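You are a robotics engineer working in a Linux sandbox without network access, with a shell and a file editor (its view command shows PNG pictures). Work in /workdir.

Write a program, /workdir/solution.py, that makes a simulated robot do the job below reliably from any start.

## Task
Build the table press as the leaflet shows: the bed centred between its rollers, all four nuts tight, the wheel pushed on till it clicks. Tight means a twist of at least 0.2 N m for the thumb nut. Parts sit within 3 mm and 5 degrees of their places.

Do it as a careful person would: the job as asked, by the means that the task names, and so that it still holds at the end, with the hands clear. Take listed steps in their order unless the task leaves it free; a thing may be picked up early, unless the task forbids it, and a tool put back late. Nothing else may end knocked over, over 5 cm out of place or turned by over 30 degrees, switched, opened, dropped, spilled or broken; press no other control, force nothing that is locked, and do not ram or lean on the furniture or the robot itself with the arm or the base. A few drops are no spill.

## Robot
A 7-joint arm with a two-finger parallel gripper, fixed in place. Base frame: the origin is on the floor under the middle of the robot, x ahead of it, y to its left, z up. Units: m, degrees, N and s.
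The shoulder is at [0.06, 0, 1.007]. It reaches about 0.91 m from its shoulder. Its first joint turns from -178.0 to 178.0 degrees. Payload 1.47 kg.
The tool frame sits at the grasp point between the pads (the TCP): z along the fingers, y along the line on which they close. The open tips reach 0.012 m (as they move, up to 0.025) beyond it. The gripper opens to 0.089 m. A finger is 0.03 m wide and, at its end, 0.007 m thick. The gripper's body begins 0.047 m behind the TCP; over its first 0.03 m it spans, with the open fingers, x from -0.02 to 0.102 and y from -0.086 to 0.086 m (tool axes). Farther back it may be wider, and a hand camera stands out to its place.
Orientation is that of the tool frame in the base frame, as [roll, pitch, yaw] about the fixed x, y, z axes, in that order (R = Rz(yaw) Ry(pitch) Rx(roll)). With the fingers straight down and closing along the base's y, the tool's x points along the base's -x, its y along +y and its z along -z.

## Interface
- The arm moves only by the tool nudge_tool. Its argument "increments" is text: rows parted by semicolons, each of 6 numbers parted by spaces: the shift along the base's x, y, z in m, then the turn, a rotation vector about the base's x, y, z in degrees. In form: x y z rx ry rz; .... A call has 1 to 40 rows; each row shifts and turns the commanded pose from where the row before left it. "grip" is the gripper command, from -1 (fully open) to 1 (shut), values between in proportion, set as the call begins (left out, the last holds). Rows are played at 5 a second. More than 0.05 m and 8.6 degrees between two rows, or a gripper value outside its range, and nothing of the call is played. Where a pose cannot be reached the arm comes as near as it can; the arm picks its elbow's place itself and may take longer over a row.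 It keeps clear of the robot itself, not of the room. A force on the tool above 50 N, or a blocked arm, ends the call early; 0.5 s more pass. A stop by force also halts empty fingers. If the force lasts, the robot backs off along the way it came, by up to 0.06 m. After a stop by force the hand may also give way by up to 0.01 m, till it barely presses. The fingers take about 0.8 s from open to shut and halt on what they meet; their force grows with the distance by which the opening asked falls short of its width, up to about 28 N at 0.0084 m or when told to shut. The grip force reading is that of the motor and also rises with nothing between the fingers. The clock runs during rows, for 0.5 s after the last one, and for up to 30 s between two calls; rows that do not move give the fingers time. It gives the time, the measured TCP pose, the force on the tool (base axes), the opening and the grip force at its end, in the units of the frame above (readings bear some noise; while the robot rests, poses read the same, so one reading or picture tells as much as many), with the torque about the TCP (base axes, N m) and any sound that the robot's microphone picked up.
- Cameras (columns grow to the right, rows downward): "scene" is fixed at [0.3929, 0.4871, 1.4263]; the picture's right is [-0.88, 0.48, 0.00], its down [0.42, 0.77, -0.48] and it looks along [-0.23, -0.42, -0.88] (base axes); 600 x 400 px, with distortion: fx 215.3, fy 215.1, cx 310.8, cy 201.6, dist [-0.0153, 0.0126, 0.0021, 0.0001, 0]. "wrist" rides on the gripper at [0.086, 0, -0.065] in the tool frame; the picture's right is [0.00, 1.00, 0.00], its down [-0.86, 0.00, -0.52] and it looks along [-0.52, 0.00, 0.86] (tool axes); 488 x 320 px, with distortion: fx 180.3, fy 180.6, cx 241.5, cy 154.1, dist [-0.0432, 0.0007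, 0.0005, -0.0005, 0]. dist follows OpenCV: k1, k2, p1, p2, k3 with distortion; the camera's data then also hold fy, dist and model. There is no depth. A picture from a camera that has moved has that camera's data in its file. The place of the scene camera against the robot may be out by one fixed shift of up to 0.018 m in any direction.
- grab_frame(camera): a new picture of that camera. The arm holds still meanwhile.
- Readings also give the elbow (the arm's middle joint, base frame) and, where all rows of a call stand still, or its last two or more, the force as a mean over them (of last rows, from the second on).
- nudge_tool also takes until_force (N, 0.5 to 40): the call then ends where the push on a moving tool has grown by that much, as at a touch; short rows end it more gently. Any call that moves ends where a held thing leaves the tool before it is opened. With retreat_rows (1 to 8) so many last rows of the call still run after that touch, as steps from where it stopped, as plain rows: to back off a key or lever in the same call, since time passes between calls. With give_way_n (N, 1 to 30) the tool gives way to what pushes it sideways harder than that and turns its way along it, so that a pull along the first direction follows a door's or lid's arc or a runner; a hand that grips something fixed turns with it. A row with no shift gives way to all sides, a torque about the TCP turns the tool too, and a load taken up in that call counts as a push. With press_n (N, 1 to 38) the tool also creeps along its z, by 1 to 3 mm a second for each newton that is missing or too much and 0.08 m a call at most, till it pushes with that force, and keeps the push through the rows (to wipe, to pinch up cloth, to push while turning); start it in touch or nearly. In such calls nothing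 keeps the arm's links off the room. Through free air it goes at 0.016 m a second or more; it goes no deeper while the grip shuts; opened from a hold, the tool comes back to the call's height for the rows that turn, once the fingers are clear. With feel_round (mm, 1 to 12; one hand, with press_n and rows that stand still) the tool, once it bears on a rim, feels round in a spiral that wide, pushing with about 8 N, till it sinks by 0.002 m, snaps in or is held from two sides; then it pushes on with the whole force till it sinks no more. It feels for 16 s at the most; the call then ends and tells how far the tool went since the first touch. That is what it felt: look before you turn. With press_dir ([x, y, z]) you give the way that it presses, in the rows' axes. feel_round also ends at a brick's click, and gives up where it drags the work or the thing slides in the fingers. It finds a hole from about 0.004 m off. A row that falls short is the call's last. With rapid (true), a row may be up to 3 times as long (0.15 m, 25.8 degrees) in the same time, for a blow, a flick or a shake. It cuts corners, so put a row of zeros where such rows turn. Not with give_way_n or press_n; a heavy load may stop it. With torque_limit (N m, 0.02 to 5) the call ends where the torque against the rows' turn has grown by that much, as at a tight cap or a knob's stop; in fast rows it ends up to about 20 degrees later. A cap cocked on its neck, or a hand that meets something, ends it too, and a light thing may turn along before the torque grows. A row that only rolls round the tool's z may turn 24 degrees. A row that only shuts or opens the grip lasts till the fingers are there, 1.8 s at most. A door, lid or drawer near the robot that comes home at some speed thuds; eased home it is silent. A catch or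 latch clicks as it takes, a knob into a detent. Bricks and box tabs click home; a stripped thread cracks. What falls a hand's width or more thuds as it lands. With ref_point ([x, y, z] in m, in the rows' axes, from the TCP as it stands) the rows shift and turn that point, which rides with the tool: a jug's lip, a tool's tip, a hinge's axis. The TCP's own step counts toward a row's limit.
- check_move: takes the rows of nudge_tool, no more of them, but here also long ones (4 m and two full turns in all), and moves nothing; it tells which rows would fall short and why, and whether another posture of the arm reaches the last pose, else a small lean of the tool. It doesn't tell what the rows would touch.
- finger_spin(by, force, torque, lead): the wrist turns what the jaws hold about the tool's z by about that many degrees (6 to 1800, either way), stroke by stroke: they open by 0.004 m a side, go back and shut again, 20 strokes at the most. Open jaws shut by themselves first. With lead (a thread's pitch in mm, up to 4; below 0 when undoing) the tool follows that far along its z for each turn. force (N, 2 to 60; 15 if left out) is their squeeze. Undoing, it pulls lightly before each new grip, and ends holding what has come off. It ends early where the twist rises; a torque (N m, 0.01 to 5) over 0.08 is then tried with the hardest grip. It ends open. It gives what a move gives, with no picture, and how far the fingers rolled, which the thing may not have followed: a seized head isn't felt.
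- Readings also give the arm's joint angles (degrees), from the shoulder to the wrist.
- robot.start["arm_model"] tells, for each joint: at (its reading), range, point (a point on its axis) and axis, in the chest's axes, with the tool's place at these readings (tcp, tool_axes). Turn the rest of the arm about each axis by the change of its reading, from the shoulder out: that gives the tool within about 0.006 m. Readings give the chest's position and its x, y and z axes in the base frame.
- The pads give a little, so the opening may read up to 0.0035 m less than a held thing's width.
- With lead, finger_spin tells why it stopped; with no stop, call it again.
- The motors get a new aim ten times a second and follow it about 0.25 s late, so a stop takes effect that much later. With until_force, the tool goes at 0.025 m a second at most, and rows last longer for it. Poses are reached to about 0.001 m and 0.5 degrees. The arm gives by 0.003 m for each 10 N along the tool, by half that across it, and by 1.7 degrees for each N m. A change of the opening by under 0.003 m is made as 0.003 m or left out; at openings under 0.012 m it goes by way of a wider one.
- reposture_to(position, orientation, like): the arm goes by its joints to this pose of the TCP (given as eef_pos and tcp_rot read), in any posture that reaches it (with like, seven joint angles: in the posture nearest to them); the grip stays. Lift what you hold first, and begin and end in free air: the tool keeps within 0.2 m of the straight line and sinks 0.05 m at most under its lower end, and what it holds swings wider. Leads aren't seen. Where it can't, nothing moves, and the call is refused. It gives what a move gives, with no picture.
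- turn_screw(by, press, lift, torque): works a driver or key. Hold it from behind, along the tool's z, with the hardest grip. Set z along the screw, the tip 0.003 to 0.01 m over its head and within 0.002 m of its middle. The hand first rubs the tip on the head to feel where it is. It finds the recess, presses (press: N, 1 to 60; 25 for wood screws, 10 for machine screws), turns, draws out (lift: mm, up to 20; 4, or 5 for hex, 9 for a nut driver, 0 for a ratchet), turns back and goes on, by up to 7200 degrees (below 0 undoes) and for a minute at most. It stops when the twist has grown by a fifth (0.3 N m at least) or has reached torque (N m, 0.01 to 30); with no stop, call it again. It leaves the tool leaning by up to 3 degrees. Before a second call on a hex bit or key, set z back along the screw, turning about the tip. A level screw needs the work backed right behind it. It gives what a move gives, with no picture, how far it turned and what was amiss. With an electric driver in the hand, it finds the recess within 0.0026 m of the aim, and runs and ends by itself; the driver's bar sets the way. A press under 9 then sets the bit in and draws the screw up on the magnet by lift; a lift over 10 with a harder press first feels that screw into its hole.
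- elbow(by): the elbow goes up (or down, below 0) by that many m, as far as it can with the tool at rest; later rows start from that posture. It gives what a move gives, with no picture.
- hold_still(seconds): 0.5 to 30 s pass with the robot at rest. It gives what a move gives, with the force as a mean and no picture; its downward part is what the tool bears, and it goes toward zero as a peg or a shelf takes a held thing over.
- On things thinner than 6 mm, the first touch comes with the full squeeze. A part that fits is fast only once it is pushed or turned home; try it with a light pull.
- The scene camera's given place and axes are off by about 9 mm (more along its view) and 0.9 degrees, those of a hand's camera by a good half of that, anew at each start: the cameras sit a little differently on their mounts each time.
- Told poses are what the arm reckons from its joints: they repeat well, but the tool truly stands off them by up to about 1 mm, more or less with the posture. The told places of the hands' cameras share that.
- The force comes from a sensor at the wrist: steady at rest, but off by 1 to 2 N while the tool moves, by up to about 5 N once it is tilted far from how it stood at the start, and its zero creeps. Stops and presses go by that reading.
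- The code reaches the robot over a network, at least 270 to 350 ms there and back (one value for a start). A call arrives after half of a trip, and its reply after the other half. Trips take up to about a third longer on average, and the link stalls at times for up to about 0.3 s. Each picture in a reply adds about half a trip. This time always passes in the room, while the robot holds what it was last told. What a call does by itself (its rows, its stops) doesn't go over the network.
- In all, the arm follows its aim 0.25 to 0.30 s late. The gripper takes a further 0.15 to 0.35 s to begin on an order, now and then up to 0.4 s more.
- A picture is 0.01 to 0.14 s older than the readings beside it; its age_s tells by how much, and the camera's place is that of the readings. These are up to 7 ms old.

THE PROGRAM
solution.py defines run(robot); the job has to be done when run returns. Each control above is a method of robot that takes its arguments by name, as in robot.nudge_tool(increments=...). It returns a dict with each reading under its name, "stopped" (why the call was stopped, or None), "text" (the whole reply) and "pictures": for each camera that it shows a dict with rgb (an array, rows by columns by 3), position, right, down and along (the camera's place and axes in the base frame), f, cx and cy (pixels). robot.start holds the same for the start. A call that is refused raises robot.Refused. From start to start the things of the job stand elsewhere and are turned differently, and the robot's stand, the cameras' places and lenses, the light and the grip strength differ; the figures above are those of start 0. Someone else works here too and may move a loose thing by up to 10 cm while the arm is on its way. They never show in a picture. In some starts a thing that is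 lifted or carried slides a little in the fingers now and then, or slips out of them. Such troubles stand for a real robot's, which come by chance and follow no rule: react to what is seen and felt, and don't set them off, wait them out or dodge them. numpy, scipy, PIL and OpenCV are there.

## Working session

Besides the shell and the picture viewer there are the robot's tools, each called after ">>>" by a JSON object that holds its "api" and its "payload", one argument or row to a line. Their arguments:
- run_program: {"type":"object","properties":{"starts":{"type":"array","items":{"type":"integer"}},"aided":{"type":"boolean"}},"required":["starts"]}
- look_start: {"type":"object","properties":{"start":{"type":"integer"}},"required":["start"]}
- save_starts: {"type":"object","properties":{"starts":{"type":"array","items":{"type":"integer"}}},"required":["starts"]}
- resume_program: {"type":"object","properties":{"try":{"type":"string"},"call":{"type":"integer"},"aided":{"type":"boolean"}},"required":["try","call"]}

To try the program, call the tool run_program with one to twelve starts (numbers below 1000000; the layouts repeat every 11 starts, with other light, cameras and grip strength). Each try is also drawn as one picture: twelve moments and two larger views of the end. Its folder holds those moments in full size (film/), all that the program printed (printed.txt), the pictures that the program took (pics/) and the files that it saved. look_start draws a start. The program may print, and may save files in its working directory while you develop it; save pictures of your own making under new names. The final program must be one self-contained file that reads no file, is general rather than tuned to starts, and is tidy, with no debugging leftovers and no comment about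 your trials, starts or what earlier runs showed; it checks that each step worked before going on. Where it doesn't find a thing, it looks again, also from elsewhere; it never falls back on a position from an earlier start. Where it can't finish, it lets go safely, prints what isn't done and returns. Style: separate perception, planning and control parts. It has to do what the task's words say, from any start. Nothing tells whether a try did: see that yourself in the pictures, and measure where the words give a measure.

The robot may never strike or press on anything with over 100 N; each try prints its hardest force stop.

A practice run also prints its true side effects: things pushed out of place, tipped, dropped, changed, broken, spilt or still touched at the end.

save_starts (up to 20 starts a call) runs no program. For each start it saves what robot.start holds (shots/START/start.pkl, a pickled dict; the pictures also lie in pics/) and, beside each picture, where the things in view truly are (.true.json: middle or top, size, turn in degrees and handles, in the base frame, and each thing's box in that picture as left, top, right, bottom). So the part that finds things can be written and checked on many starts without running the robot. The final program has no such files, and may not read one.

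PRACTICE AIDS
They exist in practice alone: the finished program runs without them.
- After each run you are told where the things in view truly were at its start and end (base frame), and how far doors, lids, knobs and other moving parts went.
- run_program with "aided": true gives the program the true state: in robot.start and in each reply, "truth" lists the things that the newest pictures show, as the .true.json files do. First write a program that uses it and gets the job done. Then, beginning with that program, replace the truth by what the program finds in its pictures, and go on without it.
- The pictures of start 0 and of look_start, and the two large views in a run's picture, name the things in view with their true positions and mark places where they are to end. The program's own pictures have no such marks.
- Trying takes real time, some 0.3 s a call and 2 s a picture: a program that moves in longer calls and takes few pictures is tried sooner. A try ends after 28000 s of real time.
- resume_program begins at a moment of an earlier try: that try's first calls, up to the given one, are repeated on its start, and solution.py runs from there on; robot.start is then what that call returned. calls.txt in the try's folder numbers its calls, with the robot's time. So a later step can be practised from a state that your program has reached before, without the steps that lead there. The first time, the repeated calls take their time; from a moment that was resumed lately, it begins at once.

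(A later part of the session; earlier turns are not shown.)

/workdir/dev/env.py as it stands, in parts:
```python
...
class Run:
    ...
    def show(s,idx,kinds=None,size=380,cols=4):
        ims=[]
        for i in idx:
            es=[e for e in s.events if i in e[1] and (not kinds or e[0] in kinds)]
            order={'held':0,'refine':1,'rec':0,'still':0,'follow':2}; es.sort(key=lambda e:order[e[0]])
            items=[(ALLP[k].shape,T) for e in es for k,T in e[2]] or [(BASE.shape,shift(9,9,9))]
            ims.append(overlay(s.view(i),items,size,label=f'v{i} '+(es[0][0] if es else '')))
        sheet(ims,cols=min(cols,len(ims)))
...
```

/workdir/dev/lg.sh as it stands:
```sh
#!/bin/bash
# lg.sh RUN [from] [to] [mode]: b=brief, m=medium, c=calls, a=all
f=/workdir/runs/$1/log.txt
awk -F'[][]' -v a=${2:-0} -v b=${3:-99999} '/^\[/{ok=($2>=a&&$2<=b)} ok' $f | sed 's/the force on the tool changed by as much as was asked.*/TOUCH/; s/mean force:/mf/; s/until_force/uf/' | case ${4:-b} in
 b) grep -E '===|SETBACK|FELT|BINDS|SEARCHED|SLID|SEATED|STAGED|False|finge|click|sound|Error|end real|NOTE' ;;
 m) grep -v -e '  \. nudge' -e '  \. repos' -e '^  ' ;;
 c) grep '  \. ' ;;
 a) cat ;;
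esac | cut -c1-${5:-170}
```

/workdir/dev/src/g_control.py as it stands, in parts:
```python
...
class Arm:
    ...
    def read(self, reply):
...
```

View /workdir/pics/a.png

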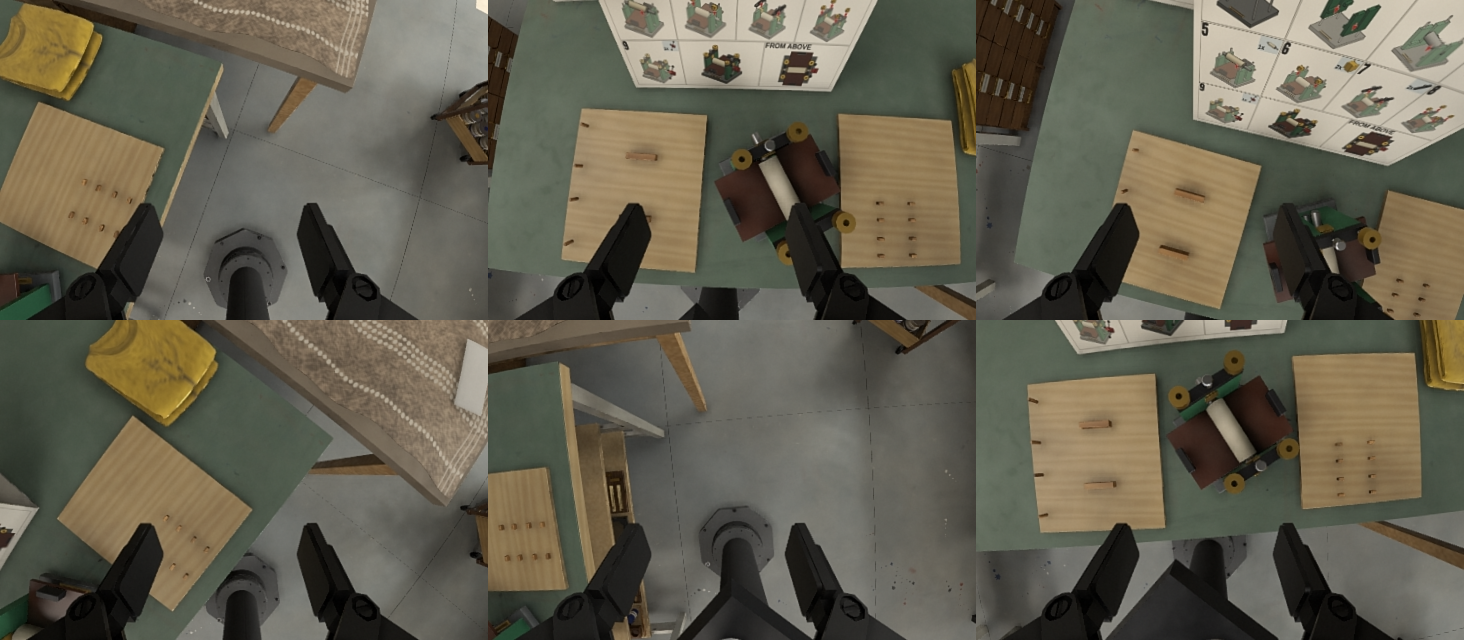

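```bash
cd /workdir/dev; ./lg.sh 024_start2 1585 1635 a 200 | cut -c1-175; python3 - <<'E'
exec(open('/workdir/dev/env.py').read())
R=Run('024_start2'); R.show([390,391,395,403,404,396],size=500,cols=3)
E
```

```text
[1585] held v402 sup 0.71 n 164  d [-0.23  0.14 -0.5 ] [-0.47 -1.03 -0.02]
[1585] carry 89
[1586]   . nudge 40 {'uf': 12} t5262 [324.9 452.4 833.2] F [ 0.6 -0.8  2. ] M [0.28 0.3  0.  ] w27.9 j3 23 j7 70 stops so far: 1
[1587]   . nudge 40 {'uf': 12} t5270 [401.5 550.9 831.7] F [ 1.2 -0.8  2. ] M [ 0.27  0.38 -0.05] w27.9 j3 22 j7 -21 stops so far: 1
[1588]   . nudge 9 {'uf': 12} t5274 [423. 528. 828.] F [ 0.8 -1.2  2.1] M [0.31 0.35 0.01] w27.9 j3 25 j7 -32 mf [0.88, -1.24, 2.09] | stops so far: 1
[1589] held v403 sup 0.67 n 157  d [-0.6   0.04 -0.88] [ 0.02 -0.84 -0.09]
[1589] follow v403 True [ 2.08 -2.6   0.2  -0.1  -0.1   1.26] z 740.3
[1589] refine felted roller v403 sup 0.69 off [-0.76 -2.28  5.32] -> [-0.77 -2.46  5.97] ang 1.0
[1590]   . nudge 2 {'uf': 4} t5276 [423.3 529.2 827.6] F [ 1.1 -1.3  1.9] M [0.3  0.38 0.02] w27.9 j3 25 j7 -32 stops so far: 1
[1591] held v404 sup 0.65 n 161  d [-0.51  0.07 -0.77] [ 0.05 -1.05  0.06]
[1591] follow v404 True [ 0.11 -0.65  0.08 -0.08  0.05  0.29] z 740.3
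[1591] refine felted roller v404 sup 0.74 off [-0.77 -2.46  5.97] -> [-0.78 -2.7   6.54] ang 1.0
[1592]   . nudge 3 {'uf': 4} t5278 [426.2 526.6 828.2] F [ 0.8 -1.1  2.1] M [0.3  0.37 0.02] w27.9 j3 25 j7 -32 stops so far: 1
[1593]   . nudge 4 {} t5280 [426.1 526.7 828.1] F [ 0.7 -1.2  2. ] M [0.3  0.35 0.02] w27.9 j3 25 j7 -32 mf [0.73, -1.18, 2.0] | stops so far: 1
[1594]   . nudge 10 {'uf': 3} t5283 [430.1 521.1 827.8] F [-0.4  0.9  2.2] M [0.31 0.42 0.01] w27.9 j3 25 j7 -32 stops so far: 1
[1595]   . nudge 5 {'uf': 3} t5284 [429.9 520.7 827.9] F [ 0.2 -0.4  2.4] M [0.29 0.37 0.03] w27.9 j3 25 j7 -31 stops so far: 1 | stopped in row 3: TOUCH
[1595] BINDS
[1596]   . nudge 4 {} t5286 [429.9 520.7 827.8] F [ 0.7 -1.3  2.1] M [0.31 0.37 0.05] w27.9 j3 25 j7 -31 mf [0.55, -1.16, 2.18] | stops so far: 1
[1597]   . nudge 2 {} t5287 [429.9 520.7 827.8] F [ 0.9 -1.3  2. ] M [0.31 0.39 0.04] w27.9 j3 25 j7 -31 stops so far: 1
[1598]   . nudge 3 {'uf': 7} t5289 [430.1 520.8 827.8] F [-1.3  0.7  2.2] M [ 0.33  0.42 -0.01] w27.9 j3 25 j7 -31 stops so far: 1
[1599]   . nudge 5 {'uf': 7} t5291 [429.5 520.  828.3] F [ 0.3 -0.8  2.6] M [0.32 0.4  0.  ] w27.9 j3 25 j7 -31 stops so far: 1 | stopped in row 5: TOUCH
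[1599] BINDS
[1600]   . nudge 4 {} t5292 [429.5 520.  828. ] F [ 0.5 -1.1  2.4] M [0.33 0.38 0.05] w27.9 j3 25 j7 -31 mf [0.57, -0.91, 2.41] | stops so far: 1
[1601]   . nudge 2 {} t5294 [429.5 520.1 828. ] F [ 0.8 -1.   2.3] M [0.31 0.39 0.02] w27.9 j3 25 j7 -31 stops so far: 1
[1602]   . nudge 3 {'uf': 11} t5295 [429.5 520.  828. ] F [-0.5  0.6  2.1] M [0.33 0.4  0.02] w27.9 j3 25 j7 -31 stops so far: 1
[1603]   . nudge 5 {'uf': 11} t5297 [429.2 519.6 828.5] F [-3.9  6.9  2.1] M [0.39 0.43 0.05] w27.9 j3 25 j7 -31 stops so far: 1
[1604]   . nudge 15 {'uf': 11} t5300 [428.8 519.1 828.3] F [ 0.1 -0.8  2.3] M [0.3  0.36 0.03] w27.9 j3 25 j7 -31 stops so far: 1 | stopped in row 12: TOUCH
[1604] BINDS
[1605]   . nudge 4 {} t5302 [429.  519.2 828.6] F [ 0.6 -0.9  1.9] M [0.33 0.41 0.03] w27.9 j3 25 j7 -31 mf [0.42, -0.96, 1.77] | stops so far: 1
[1606]   . nudge 2 {} t5303 [429.  519.2 828.6] F [ 0.7 -0.9  1.9] M [0.32 0.39 0.03] w27.9 j3 25 j7 -31 stops so far: 1
[1607]   . nudge 3 {'uf': 15} t5305 [429.  519.2 828.6] F [-0.4  0.5  2. ] M [0.34 0.41 0.02] w27.9 j3 25 j7 -31 stops so far: 1
[1608]   . nudge 5 {'uf': 15} t5307 [428.9 518.7 829. ] F [-4.4  6.9  1.4] M [0.44 0.46 0.07] w27.9 j3 25 j7 -31 stops so far: 1
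[1609]   . nudge 15 {'uf': 15} t5311 [429.9 516.4 830.5] F [-0.2  0.2  2.4] M [0.33 0.4  0.05] w27.9 j3 25 j7 -31 stops so far: 1 | stopped in row 15: TOUCH
[1609] BINDS
[1610]   . nudge 4 {} t5312 [430.  516.3 830.2] F [ 1.1 -1.3  2. ] M [0.29 0.4  0.02] w27.9 j3 25 j7 -31 mf [0.74, -1.25, 2.22] | stops so far: 1
[1611]   . nudge 2 {} t5314 [429.9 516.4 830.2] F [ 1.1 -1.5  2.1] M [0.31 0.41 0.03] w27.9 j3 25 j7 -31 stops so far: 1
[1612]   . nudge 3 {'uf': 19} t5315 [429.9 515.9 830.3] F [-1.8  2.   1.9] M [0.35 0.43 0.02] w27.9 j3 25 j7 -31 stops so far: 1
[1613]   . nudge 12 {'uf': 19} t5318 [429.8 515.1 830.5] F [-8.7  8.9  1.1] M [0.45 0.55 0.  ] w27.9 j3 26 j7 -31 stops so far: 1
[1613] BINDS
[1614]   . nudge 4 {} t5320 [429.8 515.  830.5] F [-8.7  8.9  1.1] M [0.45 0.55 0.  ] w27.9 j3 26 j7 -31 mf [-8.7, 8.94, 1.01] | stops so far: 1
[1615]   . nudge 2 {} t5321 [430.  515.  830.7] F [-9.1  8.8  1.3] M [ 0.42  0.51 -0.01] w27.9 j3 26 j7 -31 stops so far: 1
[1616]   . nudge 3 {'uf': 19} t5323 [429.8 514.8 830.8] F [-10.3  11.7   1.1] M [0.49 0.57 0.02] w27.9 j3 26 j7 -31 stops so far: 1
[1617]   . nudge 11 {'uf': 19} t5326 [429.7 514.1 831.3] F [-15.7  19.    1.2] M [0.59 0.68 0.03] w27.9 j3 26 j7 -31 stops so far: 1
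[1617] BINDS
[1618]   . nudge 4 {} t5328 [429.7 514.  831.3] F [-15.8  18.6   1.2] M [0.6  0.68 0.04] w27.9 j3 26 j7 -31 mf [-15.72, 18.74, 1.16] | stops so far: 1
[1619]   . nudge 2 {} t5329 [430.  514.1 831.6] F [-15.7  17.8   1.6] M [0.56 0.64 0.01] w27.9 j3 26 j7 -31 stops so far: 1
[1620]   . nudge 3 {'uf': 19} t5330 [429.8 513.8 831.7] F [-16.6  19.8   1.1] M [0.61 0.68 0.05] w27.9 j3 26 j7 -31 stops so far: 1
[1621]   . nudge 10 {'uf': 19} t5333 [442.5 502.2 831.4] F [-13.2  12.4   1.8] M [ 0.45  0.57 -0.03] w27.9 j3 26 j7 -31 stops so far: 1
[1621] slid in True star wheel end off goal (base axes) [-7.22  3.88  3.03] ang 4.9
[1622]   . nudge 8 {'uf': 4} t5335 [443.  503.4 830.2] F [ 1.1 -0.8  2.2] M [0.31 0.42 0.  ] w27.9 j3 24 j7 -31 stops so far: 1 | stopped in row 7: TOUCH
[1623]   . nudge 6 {'uf': 10} t5337 [443.7 505.  828.5] F [-2.1  0.1  1.9] M [ 0.35  0.46 -0.05] w27.9 j3 23 j7 -31 stops so far: 1
[1624]   . nudge 7 {'uf': 17} t5340 [444.2 505.7 828.6] F [-6.6  1.7  2.5] M [ 0.34  0.49 -0.13] w27.9 j3 23 j7 -31 stops so far: 1
[1625]   . nudge 10 {'uf': 25} t5343 [444.  505.5 828.6] F [-9.2  7.6  1.9] M [ 0.4   0.53 -0.09] w27.9 j3 23 j7 -31 stops so far: 1
[1626]   . nudge 14 {'uf': 35} t5346 [443.9 505.3 828.7] F [-15.5  13.7   1.6] M [ 0.47  0.61 -0.14] w27.9 j3 23 j7 -31 stops so far: 1
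[1627]   . nudge 4 {} t5348 [443.9 505.2 828.7] F [-15.6  13.7   1.7] M [ 0.45  0.6  -0.14] w27.9 j3 23 j7 -31 mf [-15.55, 13.67, 1.64] | stops so far: 1
[1628]   . nudge 2 {} t5349 [443.9 505.3 828.6] F [-13.5  12.2   1.5] M [ 0.42  0.58 -0.16] w27.9 j3 23 j7 -31 stops so far: 1
[1629]   . nudge 18 {'uf': 20} t5354 [436.2 517.1 828. ] F [ 1.5 -1.5  2.3] M [0.34 0.45 0.01] w27.9 j3 22 j7 -32 stops so far: 1
[1629] SETBACK the wheel does not click
[1630]   . nudge 15 {'uf': 20} t5358 [436.2 516.7 868.2] F [ 1.2 -1.   2. ] M [ 0.27  0.39 -0.03] w27.9 j3 23 j7 -34 stops so far: 1
[1631] held v405 sup 0.63 n 146 SLID d [-0.83 -0.24 -1.57] [-0.21  9.36  0.15]
[1631] carry 52
[1632]   . nudge 40 {'uf': 12} t5372 [331.9 378.1 811.8] F [-0.7 -0.1 -0.7] M [-0.01 -0.11 -0.04] w27.9 j3 66 j7 -67 stops so far: 1
[1633]   . nudge 12 {'uf': 12} t5377 [381.  319.9 808.6] F [-0.9 -0.3 -1.8] M [ 0.07 -0.09 -0.09] w27.9 j3 72 j7 -75 mf [-0.94, -0.4, -1.59] | stops so far: 1
[1634]   . nudge 3 {'uf': 5} t5379 [379.9 319.3 791. ] F [-0.6 -0.4 -1.7] M [ 0.08 -0.05 -0.07] w27.9 j3 68 j7 -75 stops so far: 1
[1635]   . nudge 34 {'uf': 3} t5384 [380.1 320.1 772. ] F [-0.3 -0.8 -0.5] M [ 0.13 -0.09 -0.09] w27.9 j3 64 j7 -75 stops so far: 1 | stopped in row 22: TOUCHTraceback (most recent call last):
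  File "<stdin>", line 2, in <module>
  File "<string>", line 35, in show
  File "<string>", line 21, in view
IndexError: list index out of range
```

View /workdir/pics/a.png

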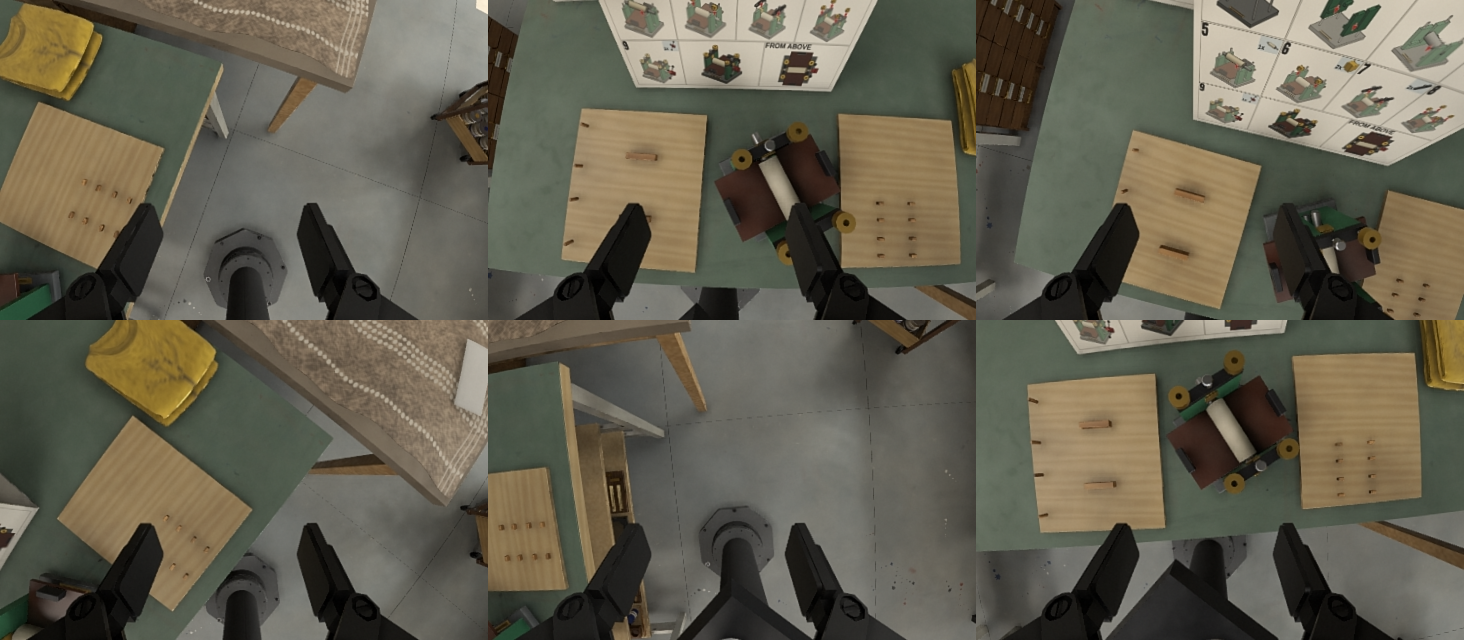

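```bash
cd /workdir/dev; ls ../runs/024_start2/pics/*wrist.png | wc -l; ls ../runs/024_start2/pics/*wrist.png | head -3;  grep "refine felted\|follow v39\|follow v40" ../runs/024_start2/log.txt | cut -c1-150; for s in 10 22 23 28; do grep -A3 "=== seat 13" ../runs/024_start$s/log.txt | head -1; awk '/=== seat 13/{f=1} f' ../runs/024_start$s/log.txt | grep "refine\|follow\|FELT\|BINDS\|slid in" | cut -c1-130 | tail -12; done
```

```text
427
../runs/024_start2/pics/000_wrist.png
../runs/024_start2/pics/004_wrist.png
../runs/024_start2/pics/006_wrist.png
[115] follow v39 True [ 0.31 -0.02 -0.09  0.07 -0.12  0.05] z 740.0
[133] follow v40,41 True [-0.78  1.41  0.18  0.72  0.3   0.33] z 740.2
[467] refine felted roller v133,134 sup 0.58 off [ 0.24 -1.39  2.17] -> [-0.71 -1.89  3.19] ang 1.5
[467] refine felted roller v133,134 sup 0.58 off [ 0.24 -1.39  0.9 ] -> [-0.73 -1.88  2.92] ang 1.4
[1399] follow v390 True [ 1.63 -2.78 -0.02 -0.19 -0.05  1.09] z 739.8
[1399] refine felted roller v390 sup 0.33 off [-0.71 -1.89  3.19] -> [-0.73 -2.32  3.9 ] ang 1.6
[1401] follow v391 True [-0.1   0.82  0.68  0.17  0.2  -0.33] z 740.5
[1401] refine felted roller v391 sup 0.78 off [-0.73 -2.32  3.9 ] -> [-0.74 -2.03  4.15] ang 1.4
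[1475] follow v392 True [ 1.   -1.19 -0.36 -0.15 -0.05  0.88] z 740.1
[1475] refine felted roller v392 sup 0.83 off [-0.74 -2.03  4.15] -> [-0.74 -2.11  4.48] ang 1.3
[1477] follow v393 True [-0.6  -0.3   0.19 -0.01  0.01 -0.22] z 740.3
[1477] refine felted roller v393 sup 0.55 off [-0.74 -2.11  4.48] -> [-0.76 -2.28  5.32] ang 1.2
[1566] follow v395,396 True [-2.48  3.37 -0.25  0.2   0.03 -1.42] z 740.1
[1589] follow v403 True [ 2.08 -2.6   0.2  -0.1  -0.1   1.26] z 740.3
[1589] refine felted roller v403 sup 0.69 off [-0.76 -2.28  5.32] -> [-0.77 -2.46  5.97] ang 1.0
[1591] follow v404 True [ 0.11 -0.65  0.08 -0.08  0.05  0.29] z 740.3
[1591] refine felted roller v404 sup 0.74 off [-0.77 -2.46  5.97] -> [-0.78 -2.7   6.54] ang 1.0
[1645] follow v406,407 False [0. 0. 0. 0. 0. 0.] z 740.3
[1681] refine felted roller v419 sup 0.13 off [-0.78 -2.7   6.54] -> [-0.77 -2.57  6.48] ang 1.1
[1683] refine felted roller v420 sup 0.03 off [-0.77 -2.57  6.48] -> [-0.77 -2.61  6.57] ang 1.1
[1757] refine felted roller v421 sup 0.05 off [-0.77 -2.61  6.57] -> [-0.77 -2.61  6.61] ang 1.1
[1759] refine felted roller v422 sup 0.35 off [-0.77 -2.61  6.61] -> [-0.77 -2.93  6.91] ang 1.0
[1371] === seat 13 star wheel real 4158s cpu 662s
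[1483] follow v413 True [-0.28 -0.41  0.56  0.02 -0.04  0.09] z 740.2
[1483] refine felted roller v413 sup 0.23 off [-0.27  0.16  0.82] -> [-0.27  0.29  0.93] ang 0.4
[1485] follow v414 True [ 0.14  0.01 -0.15  0.02  0.12 -0.01] z 740.1
[1485] refine felted roller v414 sup 0.46 off [-0.27  0.29  0.93] -> [-0.27  0.47  1.08] ang 0.3
[1488] BINDS
[1493] slid in True star wheel end off goal (base axes) [ 1.13  0.58 -0.09] ang 0.4
[1503] follow v415,416 True [-0.12  0.14 -0.25 -0.1   0.17 -0.13] z 739.8
[1503] refine star wheel v415,416 sup 0.71 off [-1.12  0.94  0.91] -> [-1.14  0.79  0.49] ang 0.9
[1503] refine star wheel v415,416 sup 0.70 off [-1.27  0.94  0.91] -> [-1.14  0.78  0.49] ang 0.8
[1507] follow v417,418 True [ 0.13  0.28 -0.09  0.08 -0.16  0.07] z 739.8
[1507] refine bed v417,418 sup 0.78 off [ 0.46  0.03 -0.15] -> [ 0.68  0.19 -1.03] ang 0.3
[1507] refine bed v417,418 sup 0.78 off [ 0.46  0.03 -1.41] -> [ 0.69  0.2  -1.16] ang 0.3
[1221] === seat 13 star wheel real 4073s cpu 659s
[1321] follow v378 True [ 0.15 -0.42 -0.61 -0.07  0.07 -0.39] z 739.2
[1321] refine felted roller v378 sup 0.30 off [ 1.62 -0.16  1.87] -> [ 1.62 -0.11  1.78] ang 0.2
[1323] follow v379 True [-2.28 -0.46  0.3   0.05 -0.02  0.39] z 739.5
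[1323] refine felted roller v379 sup 0.10 off [ 1.62 -0.11  1.78] -> [ 1.62 -0.11  1.83] ang 0.2
[1328] FELT True after 1 taps; shift in tool [-1.18 -1.15  2.32]
[1331] slid in True star wheel end off goal (base axes) [ 0.69  1.42 -0.98] ang 0.4
[1341] follow v380,381 True [ 1.35  0.78  0.35  0.14  0.29 -0.18] z 739.9
[1341] refine star wheel v380,381 sup 0.63 off [0.12 0.91 1.01] -> [-0.84  0.66  0.49] ang 1.0
[1341] refine star wheel v380,381 sup 0.63 off [-0.38  0.91  1.01] -> [-0.85  0.66  0.45] ang 0.9
[1347] follow v382,383 True [-0.47 -0.16  0.12 -0.15  0.08  0.11] z 740.0
[1347] refine bed v382,383 sup 0.78 off [0.19 0.16 0.6 ] -> [-0.06  0.31 -0.53] ang 0.5
[1347] refine bed v382,383 sup 0.78 off [ 0.19  0.16 -0.79] -> [-0.08  0.33 -0.68] ang 0.5
[1614] === seat 13 star wheel real 5231s cpu 924s
[1687] follow v472 True [ 0.99  2.58  0.59  0.54  0.24 -1.23] z 740.1
[1687] refine felted roller v472 sup 0.70 off [-0.48  1.42  1.49] -> [-0.49  1.44  1.43] ang 0.5
[1689] follow v473 True [-0.28 -0.3   0.01 -0.03  0.1  -0.02] z 740.1
[1689] refine felted roller v473 sup 0.70 off [-0.49  1.44  1.43] -> [-0.44  1.39  1.43] ang 0.5
[1692] BINDS
[1697] slid in True star wheel end off goal (base axes) [ 0.72 -0.49 -0.42] ang 0.2
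[1707] follow v474,475 True [-0.3  -2.16 -0.55 -0.43 -0.45  0.82] z 739.6
[1707] refine star wheel v474,475 sup 0.71 off [-1.08  0.56  0.19] -> [-0.87  0.77 -0.03] ang 0.8
[1707] refine star wheel v474,475 sup 0.71 off [-0.44  0.56  0.19] -> [-0.86  0.77 -0.02] ang 0.8
[1713] follow v476,477 True [-0.24 -0.15  0.07 -0.11  0.12  0.31] z 739.6
[1713] refine bed v476,477 sup 0.78 off [-1.   -0.61 -0.25] -> [-1.04 -1.04 -0.26] ang 0.3
[1713] refine bed v476,477 sup 0.78 off [-1.   -0.61 -0.15] -> [-1.07 -1.04 -0.26] ang 0.3
[1232] === seat 13 star wheel real 4031s cpu 597s
[1415] follow v391 True [-0.12 -0.41 -0.11 -0.15 -0.03  0.62] z 740.0
[1415] refine felted roller v391 sup 0.00 off [-0.05  0.67  2.02] -> [-0.05  0.67  2.02] ang 0.3
[1417] follow v392 True [-0.22 -0.47  0.35 -0.06  0.18  0.31] z 740.3
[1417] refine felted roller v392 sup 0.00 off [-0.05  0.67  2.02] -> [-0.05  0.67  2.02] ang 0.3
[1428] FELT True after 4 taps; shift in tool [-3.03  0.57  1.14]
[1430] slid in True star wheel end off goal (base axes) [ 0.79 -0.36 -0.94] ang 0.6
[1439] follow v393,394 True [-0.19  1.   -0.03  0.11  0.02 -0.78] z 740.3
[1439] refine star wheel v393,394 sup 0.67 off [-0.63  0.36  1.36] -> [-0.92  0.9   0.07] ang 0.4
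[1439] refine star wheel v393,394 sup 0.67 off [-1.06  0.36  1.36] -> [-0.94  0.91  0.05] ang 0.4
[1443] follow v395,396 True [ 0.07  0.6   0.    0.12 -0.01 -0.14] z 740.3
[1443] refine bed v395,396 sup 0.71 off [0.44 0.56 0.03] -> [ 0.5  -0.46 -0.22] ang 0.4
[1443] refine bed v395,396 sup 0.71 off [0.44 0.56 0.98] -> [ 0.49 -0.44 -0.18] ang 0.4
```

```bash
cd /workdir/dev; ls; wc -l src/*; cat cfg.json; cat build.sh
```

```text
build.sh
cam0.py
cfg.json
chk.py
col.pkl
col0.py
crop.py
dbg.py
e1.py
e10.py
e11.py
e12.py
e13.py
e14.py
e15.py
e16.py
e17.py
e18.py
e18b.py
e19.py
e2.py
e20.py
e3.py
e4.py
e5.py
e6.py
e7.py
e8.py
e9.py
ed.py
env.py
ev.sh
ex1.py
ex2.py
hooks.py
ims.py
kin0.py
lab0.pkl
lab1.pkl
lab10.pkl
lab2.pkl
lab3.pkl
lab4.pkl
lab5.pkl
lab6.pkl
lab7.pkl
lab8.pkl
lab9.pkl
label.py
lg.sh
lib0.py
meas.pkl
measure.py
mkviews.py
room0.pkl
room1.pkl
room10.pkl
room2.pkl
room3.pkl
room4.pkl
room5.pkl
room6.pkl
room7.pkl
room8.pkl
room9.pkl
shapes_fit.py
sheet.py
src
t1.py
t10.py
t11.py
t12.py
t13.py
t14.py
t15.py
t16.py
t17.py
t18.py
t19.py
t2.py
t20.py
t21.py
t22.py
t23.py
t24.py
t25.py
t26.py
t27.py
t28.py
t29.py
t3.py
t30.py
t31.py
t32.py
t33.py
t34.py
t35.py
t36.py
t37.py
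t4.py
t5.py
t6.py
t7.py
t8.py
t9.py
views.py
x1.py
x2.py
   308 src/a_geometry.py
   198 src/b_parts.py
   146 src/c_camera.py
   198 src/d_fit.py
   229 src/e_find.py
   231 src/e_measure.py
   550 src/f_plan.py
   198 src/g_control.py
   448 src/h_job.py
  2506 total
{"drops":2,"odds":{"9":0.7,"10":0.7,"11":0.7,"12":0.7}}
#!/bin/bash
# build.sh [extra files]: concatenates the sources (and dev extras) into solution.py
cd /workdir/dev; cat src/*.py "$@" > /workdir/solution.py; python3 -m py_compile /workdir/solution.py && wc -l /workdir/solution.py
```

```bash
cd /workdir/dev; cat src/h_job.py
```

```text
# =============================================================================
# 5. The job
# =============================================================================

TRIES = 7


class Job:
    """Builds the press, seat by seat."""

    def __init__(self, robot):
        self.arm = Arm(robot)
        self.room = self.press = None
        self.done = []                          # the seats whose parts have been checked
        self.shaken = False                     # whether the step in hand has had a setback
        self.shunned = []                       # tool poses at which a grasp came to nothing
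        self.last_seen = {}                     # for each kind of part, where one has gone missing
        self.picked = collections.Counter()     # how often each thing has been tried

    # ---- looking ----

    def travel(self, goal):
        """Goes to a pose round all that is known, after a step aside if something hangs over the hand or its load."""
        arm, held = self.arm, self.arm.load and self.arm.load.thing
        others = obstacles(self.room, held) if self.room else BENCH
        for _ in range(2):
            legs = held and plan_carry(arm.model, self.room, held, arm.tool, goal, arm.body)
            legs = legs or plan_route(arm.model, arm.tool, goal, arm.body, others)
            if legs is not None:
                return arm.travel(legs, goal)
            arm.go(sidestep(arm.tool, arm.body, others), 4 * MM, 6)
        raise Setback('no clear way for the hand')

    def pictures_from(self, tools):
        """Views, with the fingers out of the way, from as many of some tool poses as the arm gets to."""
        views = []
        for tool in tools:
            with contextlib.suppress(Setback):
                self.travel(tool)
                if self.arm.opening < WIDEST - 5 * MM:
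                    self.arm.set_opening(WIDEST)
                views.append(self.arm.picture())
        if not views:
            raise Setback('no viewpoint is within reach')
        return views

    def look_at(self, point, span, count):
        arm = self.arm
        tools = viewpoints(arm.model, arm.mount, point, span, hand(WIDEST) + fingers(arm.opening), obstacles(self.room), count)
        if len(tools) > 1 and angle(arm.tool, tools[-1]) < angle(arm.tool, tools[0]):
            tools.reverse()
        return self.pictures_from(tools)

    def survey(self):
        """Finds all the things, looking from elsewhere while any is lacking, and calibrates the camera on the base."""
        arm, views = self.arm, []
        for sweep in range(3):
            tools = survey_poses(arm.model, arm.mount, sweep)
            if not views:
                with contextlib.suppress(Setback):
                    arm.repose(tools[0])
            views += self.pictures_from(tools)
            arm.mount.balance(views)
            self.room = Room(views)
            if take_stock(self.room, views):
                break
        if not self.room.all(BASE):
            raise Setback('the base is not to be seen')
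        self.room.clutter = clutter(self.room, views)
        self.press = Press(self.room.all(BASE)[0])
        self.view_press(self.press.base.middle, 0.24, 2)
        base = self.press.base
        calibrate(base, self.look_at(base.middle - 0.03 * Z, 0.2, 6), self.room.solids(base, BOARD))

    def view_press(self, point, span, count):
        """Views of a point on the press. They settle where the press stands, even if it has been moved."""
        press, own = self.press, carry(inverse(self.press.base.pose), point)
        for _ in range(3):
            views = self.look_at(carry(press.base.pose, own), span, count)
            if press.follow(views, self.room):
                return views
            press.find_again(self.look_at(press.base.middle, 0.3, 3), self.room)
        raise Setback('the press is not to be found')

    def loose(self):
        return [thing for thing in self.room.things if thing.part.holds and thing not in self.press.things]

    def confirm(self, thing, fallen):
        """Measures a loose thing from close by, and what it may have knocked in a fall; or forgets it if it isn't there."""
        with contextlib.suppress(Setback):
            views = self.look_at(thing.middle, 0.09 + 1.2 * thing.part.shape.radius, 3 + fallen)
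            if recognise(thing, views, self.room, fallen):
                for other in self.loose() if fallen else ():
                    if other is not thing and thing.solids.gaps(other.solids).min() < 0.025:
                        recognise(other, views, self.room)
                tell_apart(self.room)
                return True
        self.forget(thing)
        return False

    def forget(self, thing):
        self.room.things.remove(thing)
        self.last_seen.setdefault(thing.part, thing.middle)

    def search_for(self, part):
        """Finds a part that has been moved or has fallen, round where it last was and then all over the bench."""
        arm, room = self.arm, self.room
        spot, views, refuted = np.r_[self.last_seen.get(part, self.press.base.middle)[:2], BENCH_HEIGHT], [], []
        for sweep, radius in enumerate((0.16, 0.45, 1.2, 1.2)):
            views += self.pictures_from(survey_poses(arm.model, arm.mount, sweep - 1)) if sweep else self.look_at(spot, 0.28, 5)
            for thing in sightings(part, views, spot, radius, room):
                if len(refuted) < 3 * sweep + 3 and all(np.linalg.norm(thing.middle - place) > 0.02 for place in refuted):
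                    refuted.append(thing.middle)
                    room.things.append(thing)
                    if self.confirm(thing, True):
                        self.last_seen.pop(part, None)
                        return thing
        raise Setback(f'the {part.name} is not to be found')

    def choose(self, part, thing=None):
        """A loose part of a kind, freshly measured: the one given, or one that lies on the press, or the least tried."""
        def rank(other):
            return other is not thing, not self.press.bears(other), self.picked[other], distance(other.pose, self.press.base.pose)

        for _ in range(6):
            thing = min((other for other in self.loose() if other.part is part), key=rank, default=None)
            if thing is None or not self.confirm(thing, self.picked[thing] > 0):
                thing = self.search_for(part)
            if thing.part is part:
                return thing
        raise Setback(f'no {part.name} is to be seen')

    # ---- taking and putting ----

    def reach_for(self, thing, grasp, width):
        """Brings the open fingers round a thing, after a last look at it."""
        arm = self.arm
        arm.set_opening(opened(width))
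        self.travel(grasp @ shift(0, 0, -BACK_OFF))
        where = still_there(thing, arm.picture(), self.room)
        if where is None:
            raise Setback(f'the {thing.part.name} has been moved')
        grasp, thing.pose = shift(where[:3, 3] - thing.pose[:3, 3]) @ grasp, where
        arm.go(grasp @ shift(0, 0, -0.03), force=6)
        if not arm.go(grasp, 2 * MM, 5) and distance(arm.tool, grasp) > 2 * MM:
            self.shunned.append(grasp)
            raise Setback(f'the fingers met something beside the {thing.part.name}')

    def grasp(self, thing, transfer):
        thing.pose = transfer.source
        self.reach_for(thing, transfer.source @ transfer.grasp, transfer.hold.width)
        self.arm.grip(thing, transfer.hold, transfer.grasp)

    def take(self, thing, transfer):
        """Grasps a thing, lifts it and sees how it sits in the fingers."""
        arm = self.arm
        self.grasp(thing, transfer)
        if not arm.go(shift(transfer.lift) @ arm.tool, 4 * MM, 20):
            arm.rest()
            arm.load = None
            raise Setback(f'the {thing.part.name} is stuck')
        if transfer.hold.exact:
            self.see_load()

    def see_load(self):
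        view = self.arm.picture()
        self.arm.load.update(view, self.room.solids(self.arm.load.thing, BOARD))
        return view

    def let_go(self, wide=False):
        """Opens the fingers a little, or as far as there is room, and draws them back."""
        arm = self.arm
        if arm.shut:
            opening = opened(arm.opening + 1 * MM)
            while wide and opening < WIDEST and room_left(hand(opened(opening)), arm.tool, obstacles(self.room))[0] > NEAR_MISS:
                opening = opened(opening)
            arm.set_opening(opening)
        arm.go(arm.tool @ shift(0, 0, -BACK_OFF), 5 * MM)

    def set_down(self, where):
        """Puts the load on the bench."""
        arm = self.arm
        goal = arm.load.tool_for(where)
        self.travel(shift(0.035 * Z) @ goal)
        arm.go(shift(0.018 * Z) @ goal, force=5)
        arm.go(shift(-0.015 * Z) @ goal, 1 * MM, 3)
        self.let_go(wide=at_rest(arm.load.thing.part, where) is None)

    def park(self):
        """Puts the load on a bare place, to be taken anew."""
        arm, load = self.arm, self.arm.load
        arm.go(shift(taking(load.thing.part, load.thing.pose, obstacles(self.room, load.thing)).way) @ arm.tool, 3 * MM, 20)
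        self.see_load()
        where = plan_parking(arm.model, self.room, load.thing, load.pose, hand(opened(load.width)))
        if where is not None:
            self.set_down(where)

    def free_hand(self):
        """Gets the hand empty and clear, whatever it was doing."""
        arm = self.arm
            if arm.load:
                self.park()
        with contextlib.suppress(Setback):
            if arm.load:
                arm.go(shift((BENCH_HEIGHT - lowest(arm.body, arm.tool) - 0.01) * Z) @ arm.tool, 2 * MM, 3)
        with contextlib.suppress(Setback):
            self.let_go()

    def fetch(self, seat):
        """Takes a part in a grasp that suits its seat, setting it down and taking it anew if need be."""
        thing = None
        for _ in range(4):
            thing = self.choose(seat.part, thing)
            self.picked[thing] += 1
            target = seating(seat, self.press, obstacles(self.room, thing))
            transfer, final = plan_fetch(self.arm.model, self.room, thing, target, self.shunned)
            if transfer is None:
                self.shunned.clear()
                raise Setback(f'no grasp suits the {seat.part.name}')
            self.take(thing, transfer)
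            if final:
                return transfer
            self.set_down(transfer.target)
        raise Setback(f'the {seat.part.name} does not come within reach')

    # ---- seating ----

    def aim(self, seat, planned):
        """From a new picture, the tool's pose at which the load will sit on its seat."""
        arm, press, view = self.arm, self.press, self.see_load()
        if not press.follow([view], self.room):
            raise Setback('the press has been moved')
        for carrier in seat.carriers:
            press.refine(carrier, [view], self.room, 0.4)
        goal = arm.load.tool_for(press.target(seat) @ planned)
        cramped = room_left(hand(opened(arm.load.width, 2 * MM)), goal, obstacles(self.room, arm.load.thing))[0] < -0.5 * MM
        off_axis = np.linalg.norm(arm.load.pose[:2, 3]) > 1.5 * MM or angle_of(goal[:3, 2], -Z) > 2.5
        if cramped or (seat.part is NUT and off_axis):
            raise Setback(f'the {seat.part.name} has slid in the fingers')
        return goal

    def bring(self, seat, planned):
        """Brings the load in line with its seat, just short of it. Gives the tool's pose at the seat."""
        way, goal = self.press.way(seat), self.arm.load.tool_for(self.press.target(seat) @ planned)
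        lead_in = 0.025 * Z if seat.part is not WHEEL else 0.009 * way
        self.travel(shift(seat.entry * way + lead_in) @ goal)
        for height in (0.008, 0.004):
            goal = self.aim(seat, planned)
            self.arm.go(shift((seat.entry + height) * way) @ goal, 2 * MM, 4)
        return goal

    def slide_in(self, seat, goal, down_to):
        """Slides the load on to its seat, feeling for the gap at a rim and yielding where it binds. Tells if it got there."""
        arm, way = self.arm, self.press.way(seat)

        def height():
            return (arm.tool[:3, 3] - goal[:3, 3]) @ way

        arm.rest()
        free, force, arm.clicked = (arm.force, arm.moment), 3, False
        for _ in range(10):
            stages = [(min(seat.rims) * MM - 5 * MM, 1 * MM), (down_to + 5 * MM, 2 * MM), (down_to - 2 * MM, 1 * MM)]
            for end, step in stages:
                if down_to - 3 * MM < end < height() and not arm.go(shift(end * way) @ goal, step, force):
                    break
            if height() < down_to + 2.4 * MM or (seat.part is WHEEL and arm.clicked):
                return True
            rim = min(seat.rims, key=lambda rim: abs(rim * MM - height()))
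            directions = [self.press.base.pose[:3, :3] @ direction for direction in seat.rims[rim]]
            if height() > rim * MM - 3 * MM:
                if not arm.feel_for_gap(way, search_pattern(directions)):
                    break
            else:
                arm.give_way(way, *free)
                force = min(force + 4, 19)
            goal = shift(-height() * way) @ arm.tool
        return height() < down_to + 7 * MM and seat.part is not NUT

    def place(self, seat, planned):
        """Puts the load on its seat, drawing back and aiming anew if it doesn't go."""
        down_to = {NUT: seat.entry - 1 * MM, WHEEL: 3 * MM}.get(seat.part, 0)
        for _ in range(2):
            goal = self.bring(seat, planned)
            if self.slide_in(seat, goal, down_to):
                return goal
            self.draw_back(seat, goal)
        raise Setback(f'the {seat.part.name} does not go on to its seat')

    def draw_back(self, seat, goal):
        arm, way = self.arm, self.press.way(seat)
        arm.go(shift((seat.entry + 0.009 - (arm.tool[:3, 3] - goal[:3, 3]) @ way) * way) @ arm.tool, 2 * MM, 20)

    def make_room(self):
        """Draws the press by the frame in the hand, if the wheel couldn't be put on where it stands."""
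        arm, press = self.arm, self.press
        path = plan_elbow_room(arm.model, self.room, press, arm.tool, hand(arm.opening))
        if path:
            held = inverse(press.base.pose) @ arm.tool
            arm.play([where @ held for where in path], until_force=35)
            press.move_to(on_bench(arm.tool @ inverse(held)))
            arm.relax()

    def click_home(self, seat, goal):
        """Pushes the wheel along its axle, harder each time, till it clicks."""
        arm, way = self.arm, self.press.way(seat)
        for force in (4, 10, 17, 25, 35):
            if not arm.clicked:
                arm.go(shift(-(5 * MM + 2 * GIVE * force) * way) @ goal, 0.8 * MM, force)
        arm.relax()
        if not arm.clicked:
            self.draw_back(seat, goal)
            raise Setback('the wheel does not click')

    def tighten(self, seat):
        """Spins a nut down till it is tight. One that jams on its way is undone a little and spun down again."""
        arm, nut, grasp, jammed = self.arm, self.press.fitted[seat], self.arm.tool, False
        above = grasp[2, 3] - nut.pose[2, 3]
        for _ in range(3):
            if jammed:
                arm.spin(-540)
            tight = any(arm.spin(1800) for _ in range(5))
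            nut.pose = self.press.target(seat)
            self.let_go()
            height = self.sound(seat)
            if tight and height < ON_SEAT[1]:
                return
            jammed = tight
            grasp = pose(grasp[:3, :3], nut.pose[:3, 3] + above * Z)
            self.reach_for(nut, grasp, NUT.holds[0].width)
        raise Setback('the nut does not come tight')

    def sound(self, seat):
        """Looks at the part on a seat, and gives its height over it."""
        thing = self.press.fitted[seat]
        views = self.view_press(thing.middle, 0.12 + seat.part.shape.radius, 2)
        if self.press.sound(seat, views, self.room) < SEEN:
            raise Setback(f'the {seat.part.name} is not to be seen on its seat')
        return self.press.height(seat)

    def take_again(self, seat):
        """Takes hold of the part on a seat. Gives the tool's pose at which it will be home."""
        arm, press, thing = self.arm, self.press, self.press.fitted[seat]
        here = Station(equal_poses(seat.part, thing.pose), 0 * Z, obstacles(self.room, thing), True, seat.part is NUT)
        transfer = plan_transfer(arm.model, seat.part, here, here)
        if transfer is None:
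            raise Setback(f'no grasp suits the {seat.part.name} on its seat')
        self.grasp(thing, transfer)
        return shift(-press.height(seat) * press.way(seat)) @ arm.tool

    def centre_bed(self, tolerance):
        """Shifts the bed by a handle till it lies in the middle."""
        for _ in range(3):
            if self.press.misfit(BED_SEAT)[0] < tolerance:
                return
            try:
                self.take_again(BED_SEAT)
                self.arm.slide_to(self.press.bed_place())
            finally:
                self.let_go()
            self.sound(BED_SEAT)

    def secure(self, seat, goal):
        """Does what is left to do once the part in the fingers is on its seat, lets go and checks it."""
        if seat.part is NUT:
            self.tighten(seat)
        else:
            if seat is SEATS[0]:
                self.make_room()
            if seat is BED_SEAT:
                self.arm.slide_to(self.press.bed_place())
            if seat.part is WHEEL:
                self.click_home(seat, goal)
            self.let_go()
            self.sound(seat)
        if seat is BED_SEAT:
            self.centre_bed(1.2 * MM)
        if not self.press.is_home(seat):
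            raise Setback(f'the {seat.part.name} is off its seat')

    def stays_on(self, seat, thing):
        """Whether a part that was left or dropped over its seat is seen to be on it."""
        press = self.press
        off = press.target(seat)[:3, 3] - thing.pose[:3, 3]
        if np.linalg.norm(np.cross(off, press.way(seat))) < 6 * MM:
            press.fitted[seat], thing.pose = thing, shift(off) @ thing.pose
            with contextlib.suppress(Setback):
                self.sound(seat)
                if seat.part in (NUT, WHEEL) or press.is_home(seat):
                    return True
            del press.fitted[seat]
        return False

    def fit(self, seat):
        """One step of the leaflet, from finding the part, wherever an earlier try has left it, to seeing it in its place."""
        arm, press = self.arm, self.press
        fallen, arm.dropped = arm.dropped, None
        left = press.fitted.pop(seat, fallen)
        if left and self.stays_on(seat, left):
            if seat is SEATS[0] or seat.part is NUT or (seat.part is WHEEL and not arm.clicked):
                self.secure(seat, self.take_again(seat))
            return
        if fallen:
            self.forget(fallen)
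            self.search_for(fallen.part)
        if self.shaken:
            self.view_press(press.base.middle, 0.24, 2)
        transfer = self.fetch(seat)
        goal = self.place(seat, inverse(press.target(seat)) @ transfer.target)
        press.fitted[seat] = arm.load.thing
        self.secure(seat, goal)

    def finish(self):
        """Sees that the bed has stayed in the middle, and takes the hand away."""
        self.sound(BED_SEAT)
        self.centre_bed(2.2 * MM)
        self.travel(survey_poses(self.arm.model, self.arm.mount, 0)[1])

    def persist(self, step, *arguments):
        """Does a step, and after a setback frees the hand and begins it anew."""
        for attempt in range(TRIES):
            self.shaken = attempt > 0
            try:
                return step(*arguments)
            except Exception as setback:
                print(f'Setback: {setback}.')
                self.free_hand()
        raise Setback(f'{TRIES} tries in a row have failed')

    def build(self):
        if self.press is None:
            self.persist(self.survey)
        for seat in SEATS[len(self.done):]:
            self.persist(self.fit, seat)
            self.done.append(seat)
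        self.persist(self.finish)


def run(robot):
    job = Job(robot)
    try:
        job.build()
        print('The press is built.')
    except Setback as setback:
        lacking = [seat.part.name for seat in SEATS if seat not in job.done] or ['the last check of the bed']
        print(f'Stopped: {setback}. Not done: {", ".join(lacking)}.')
```

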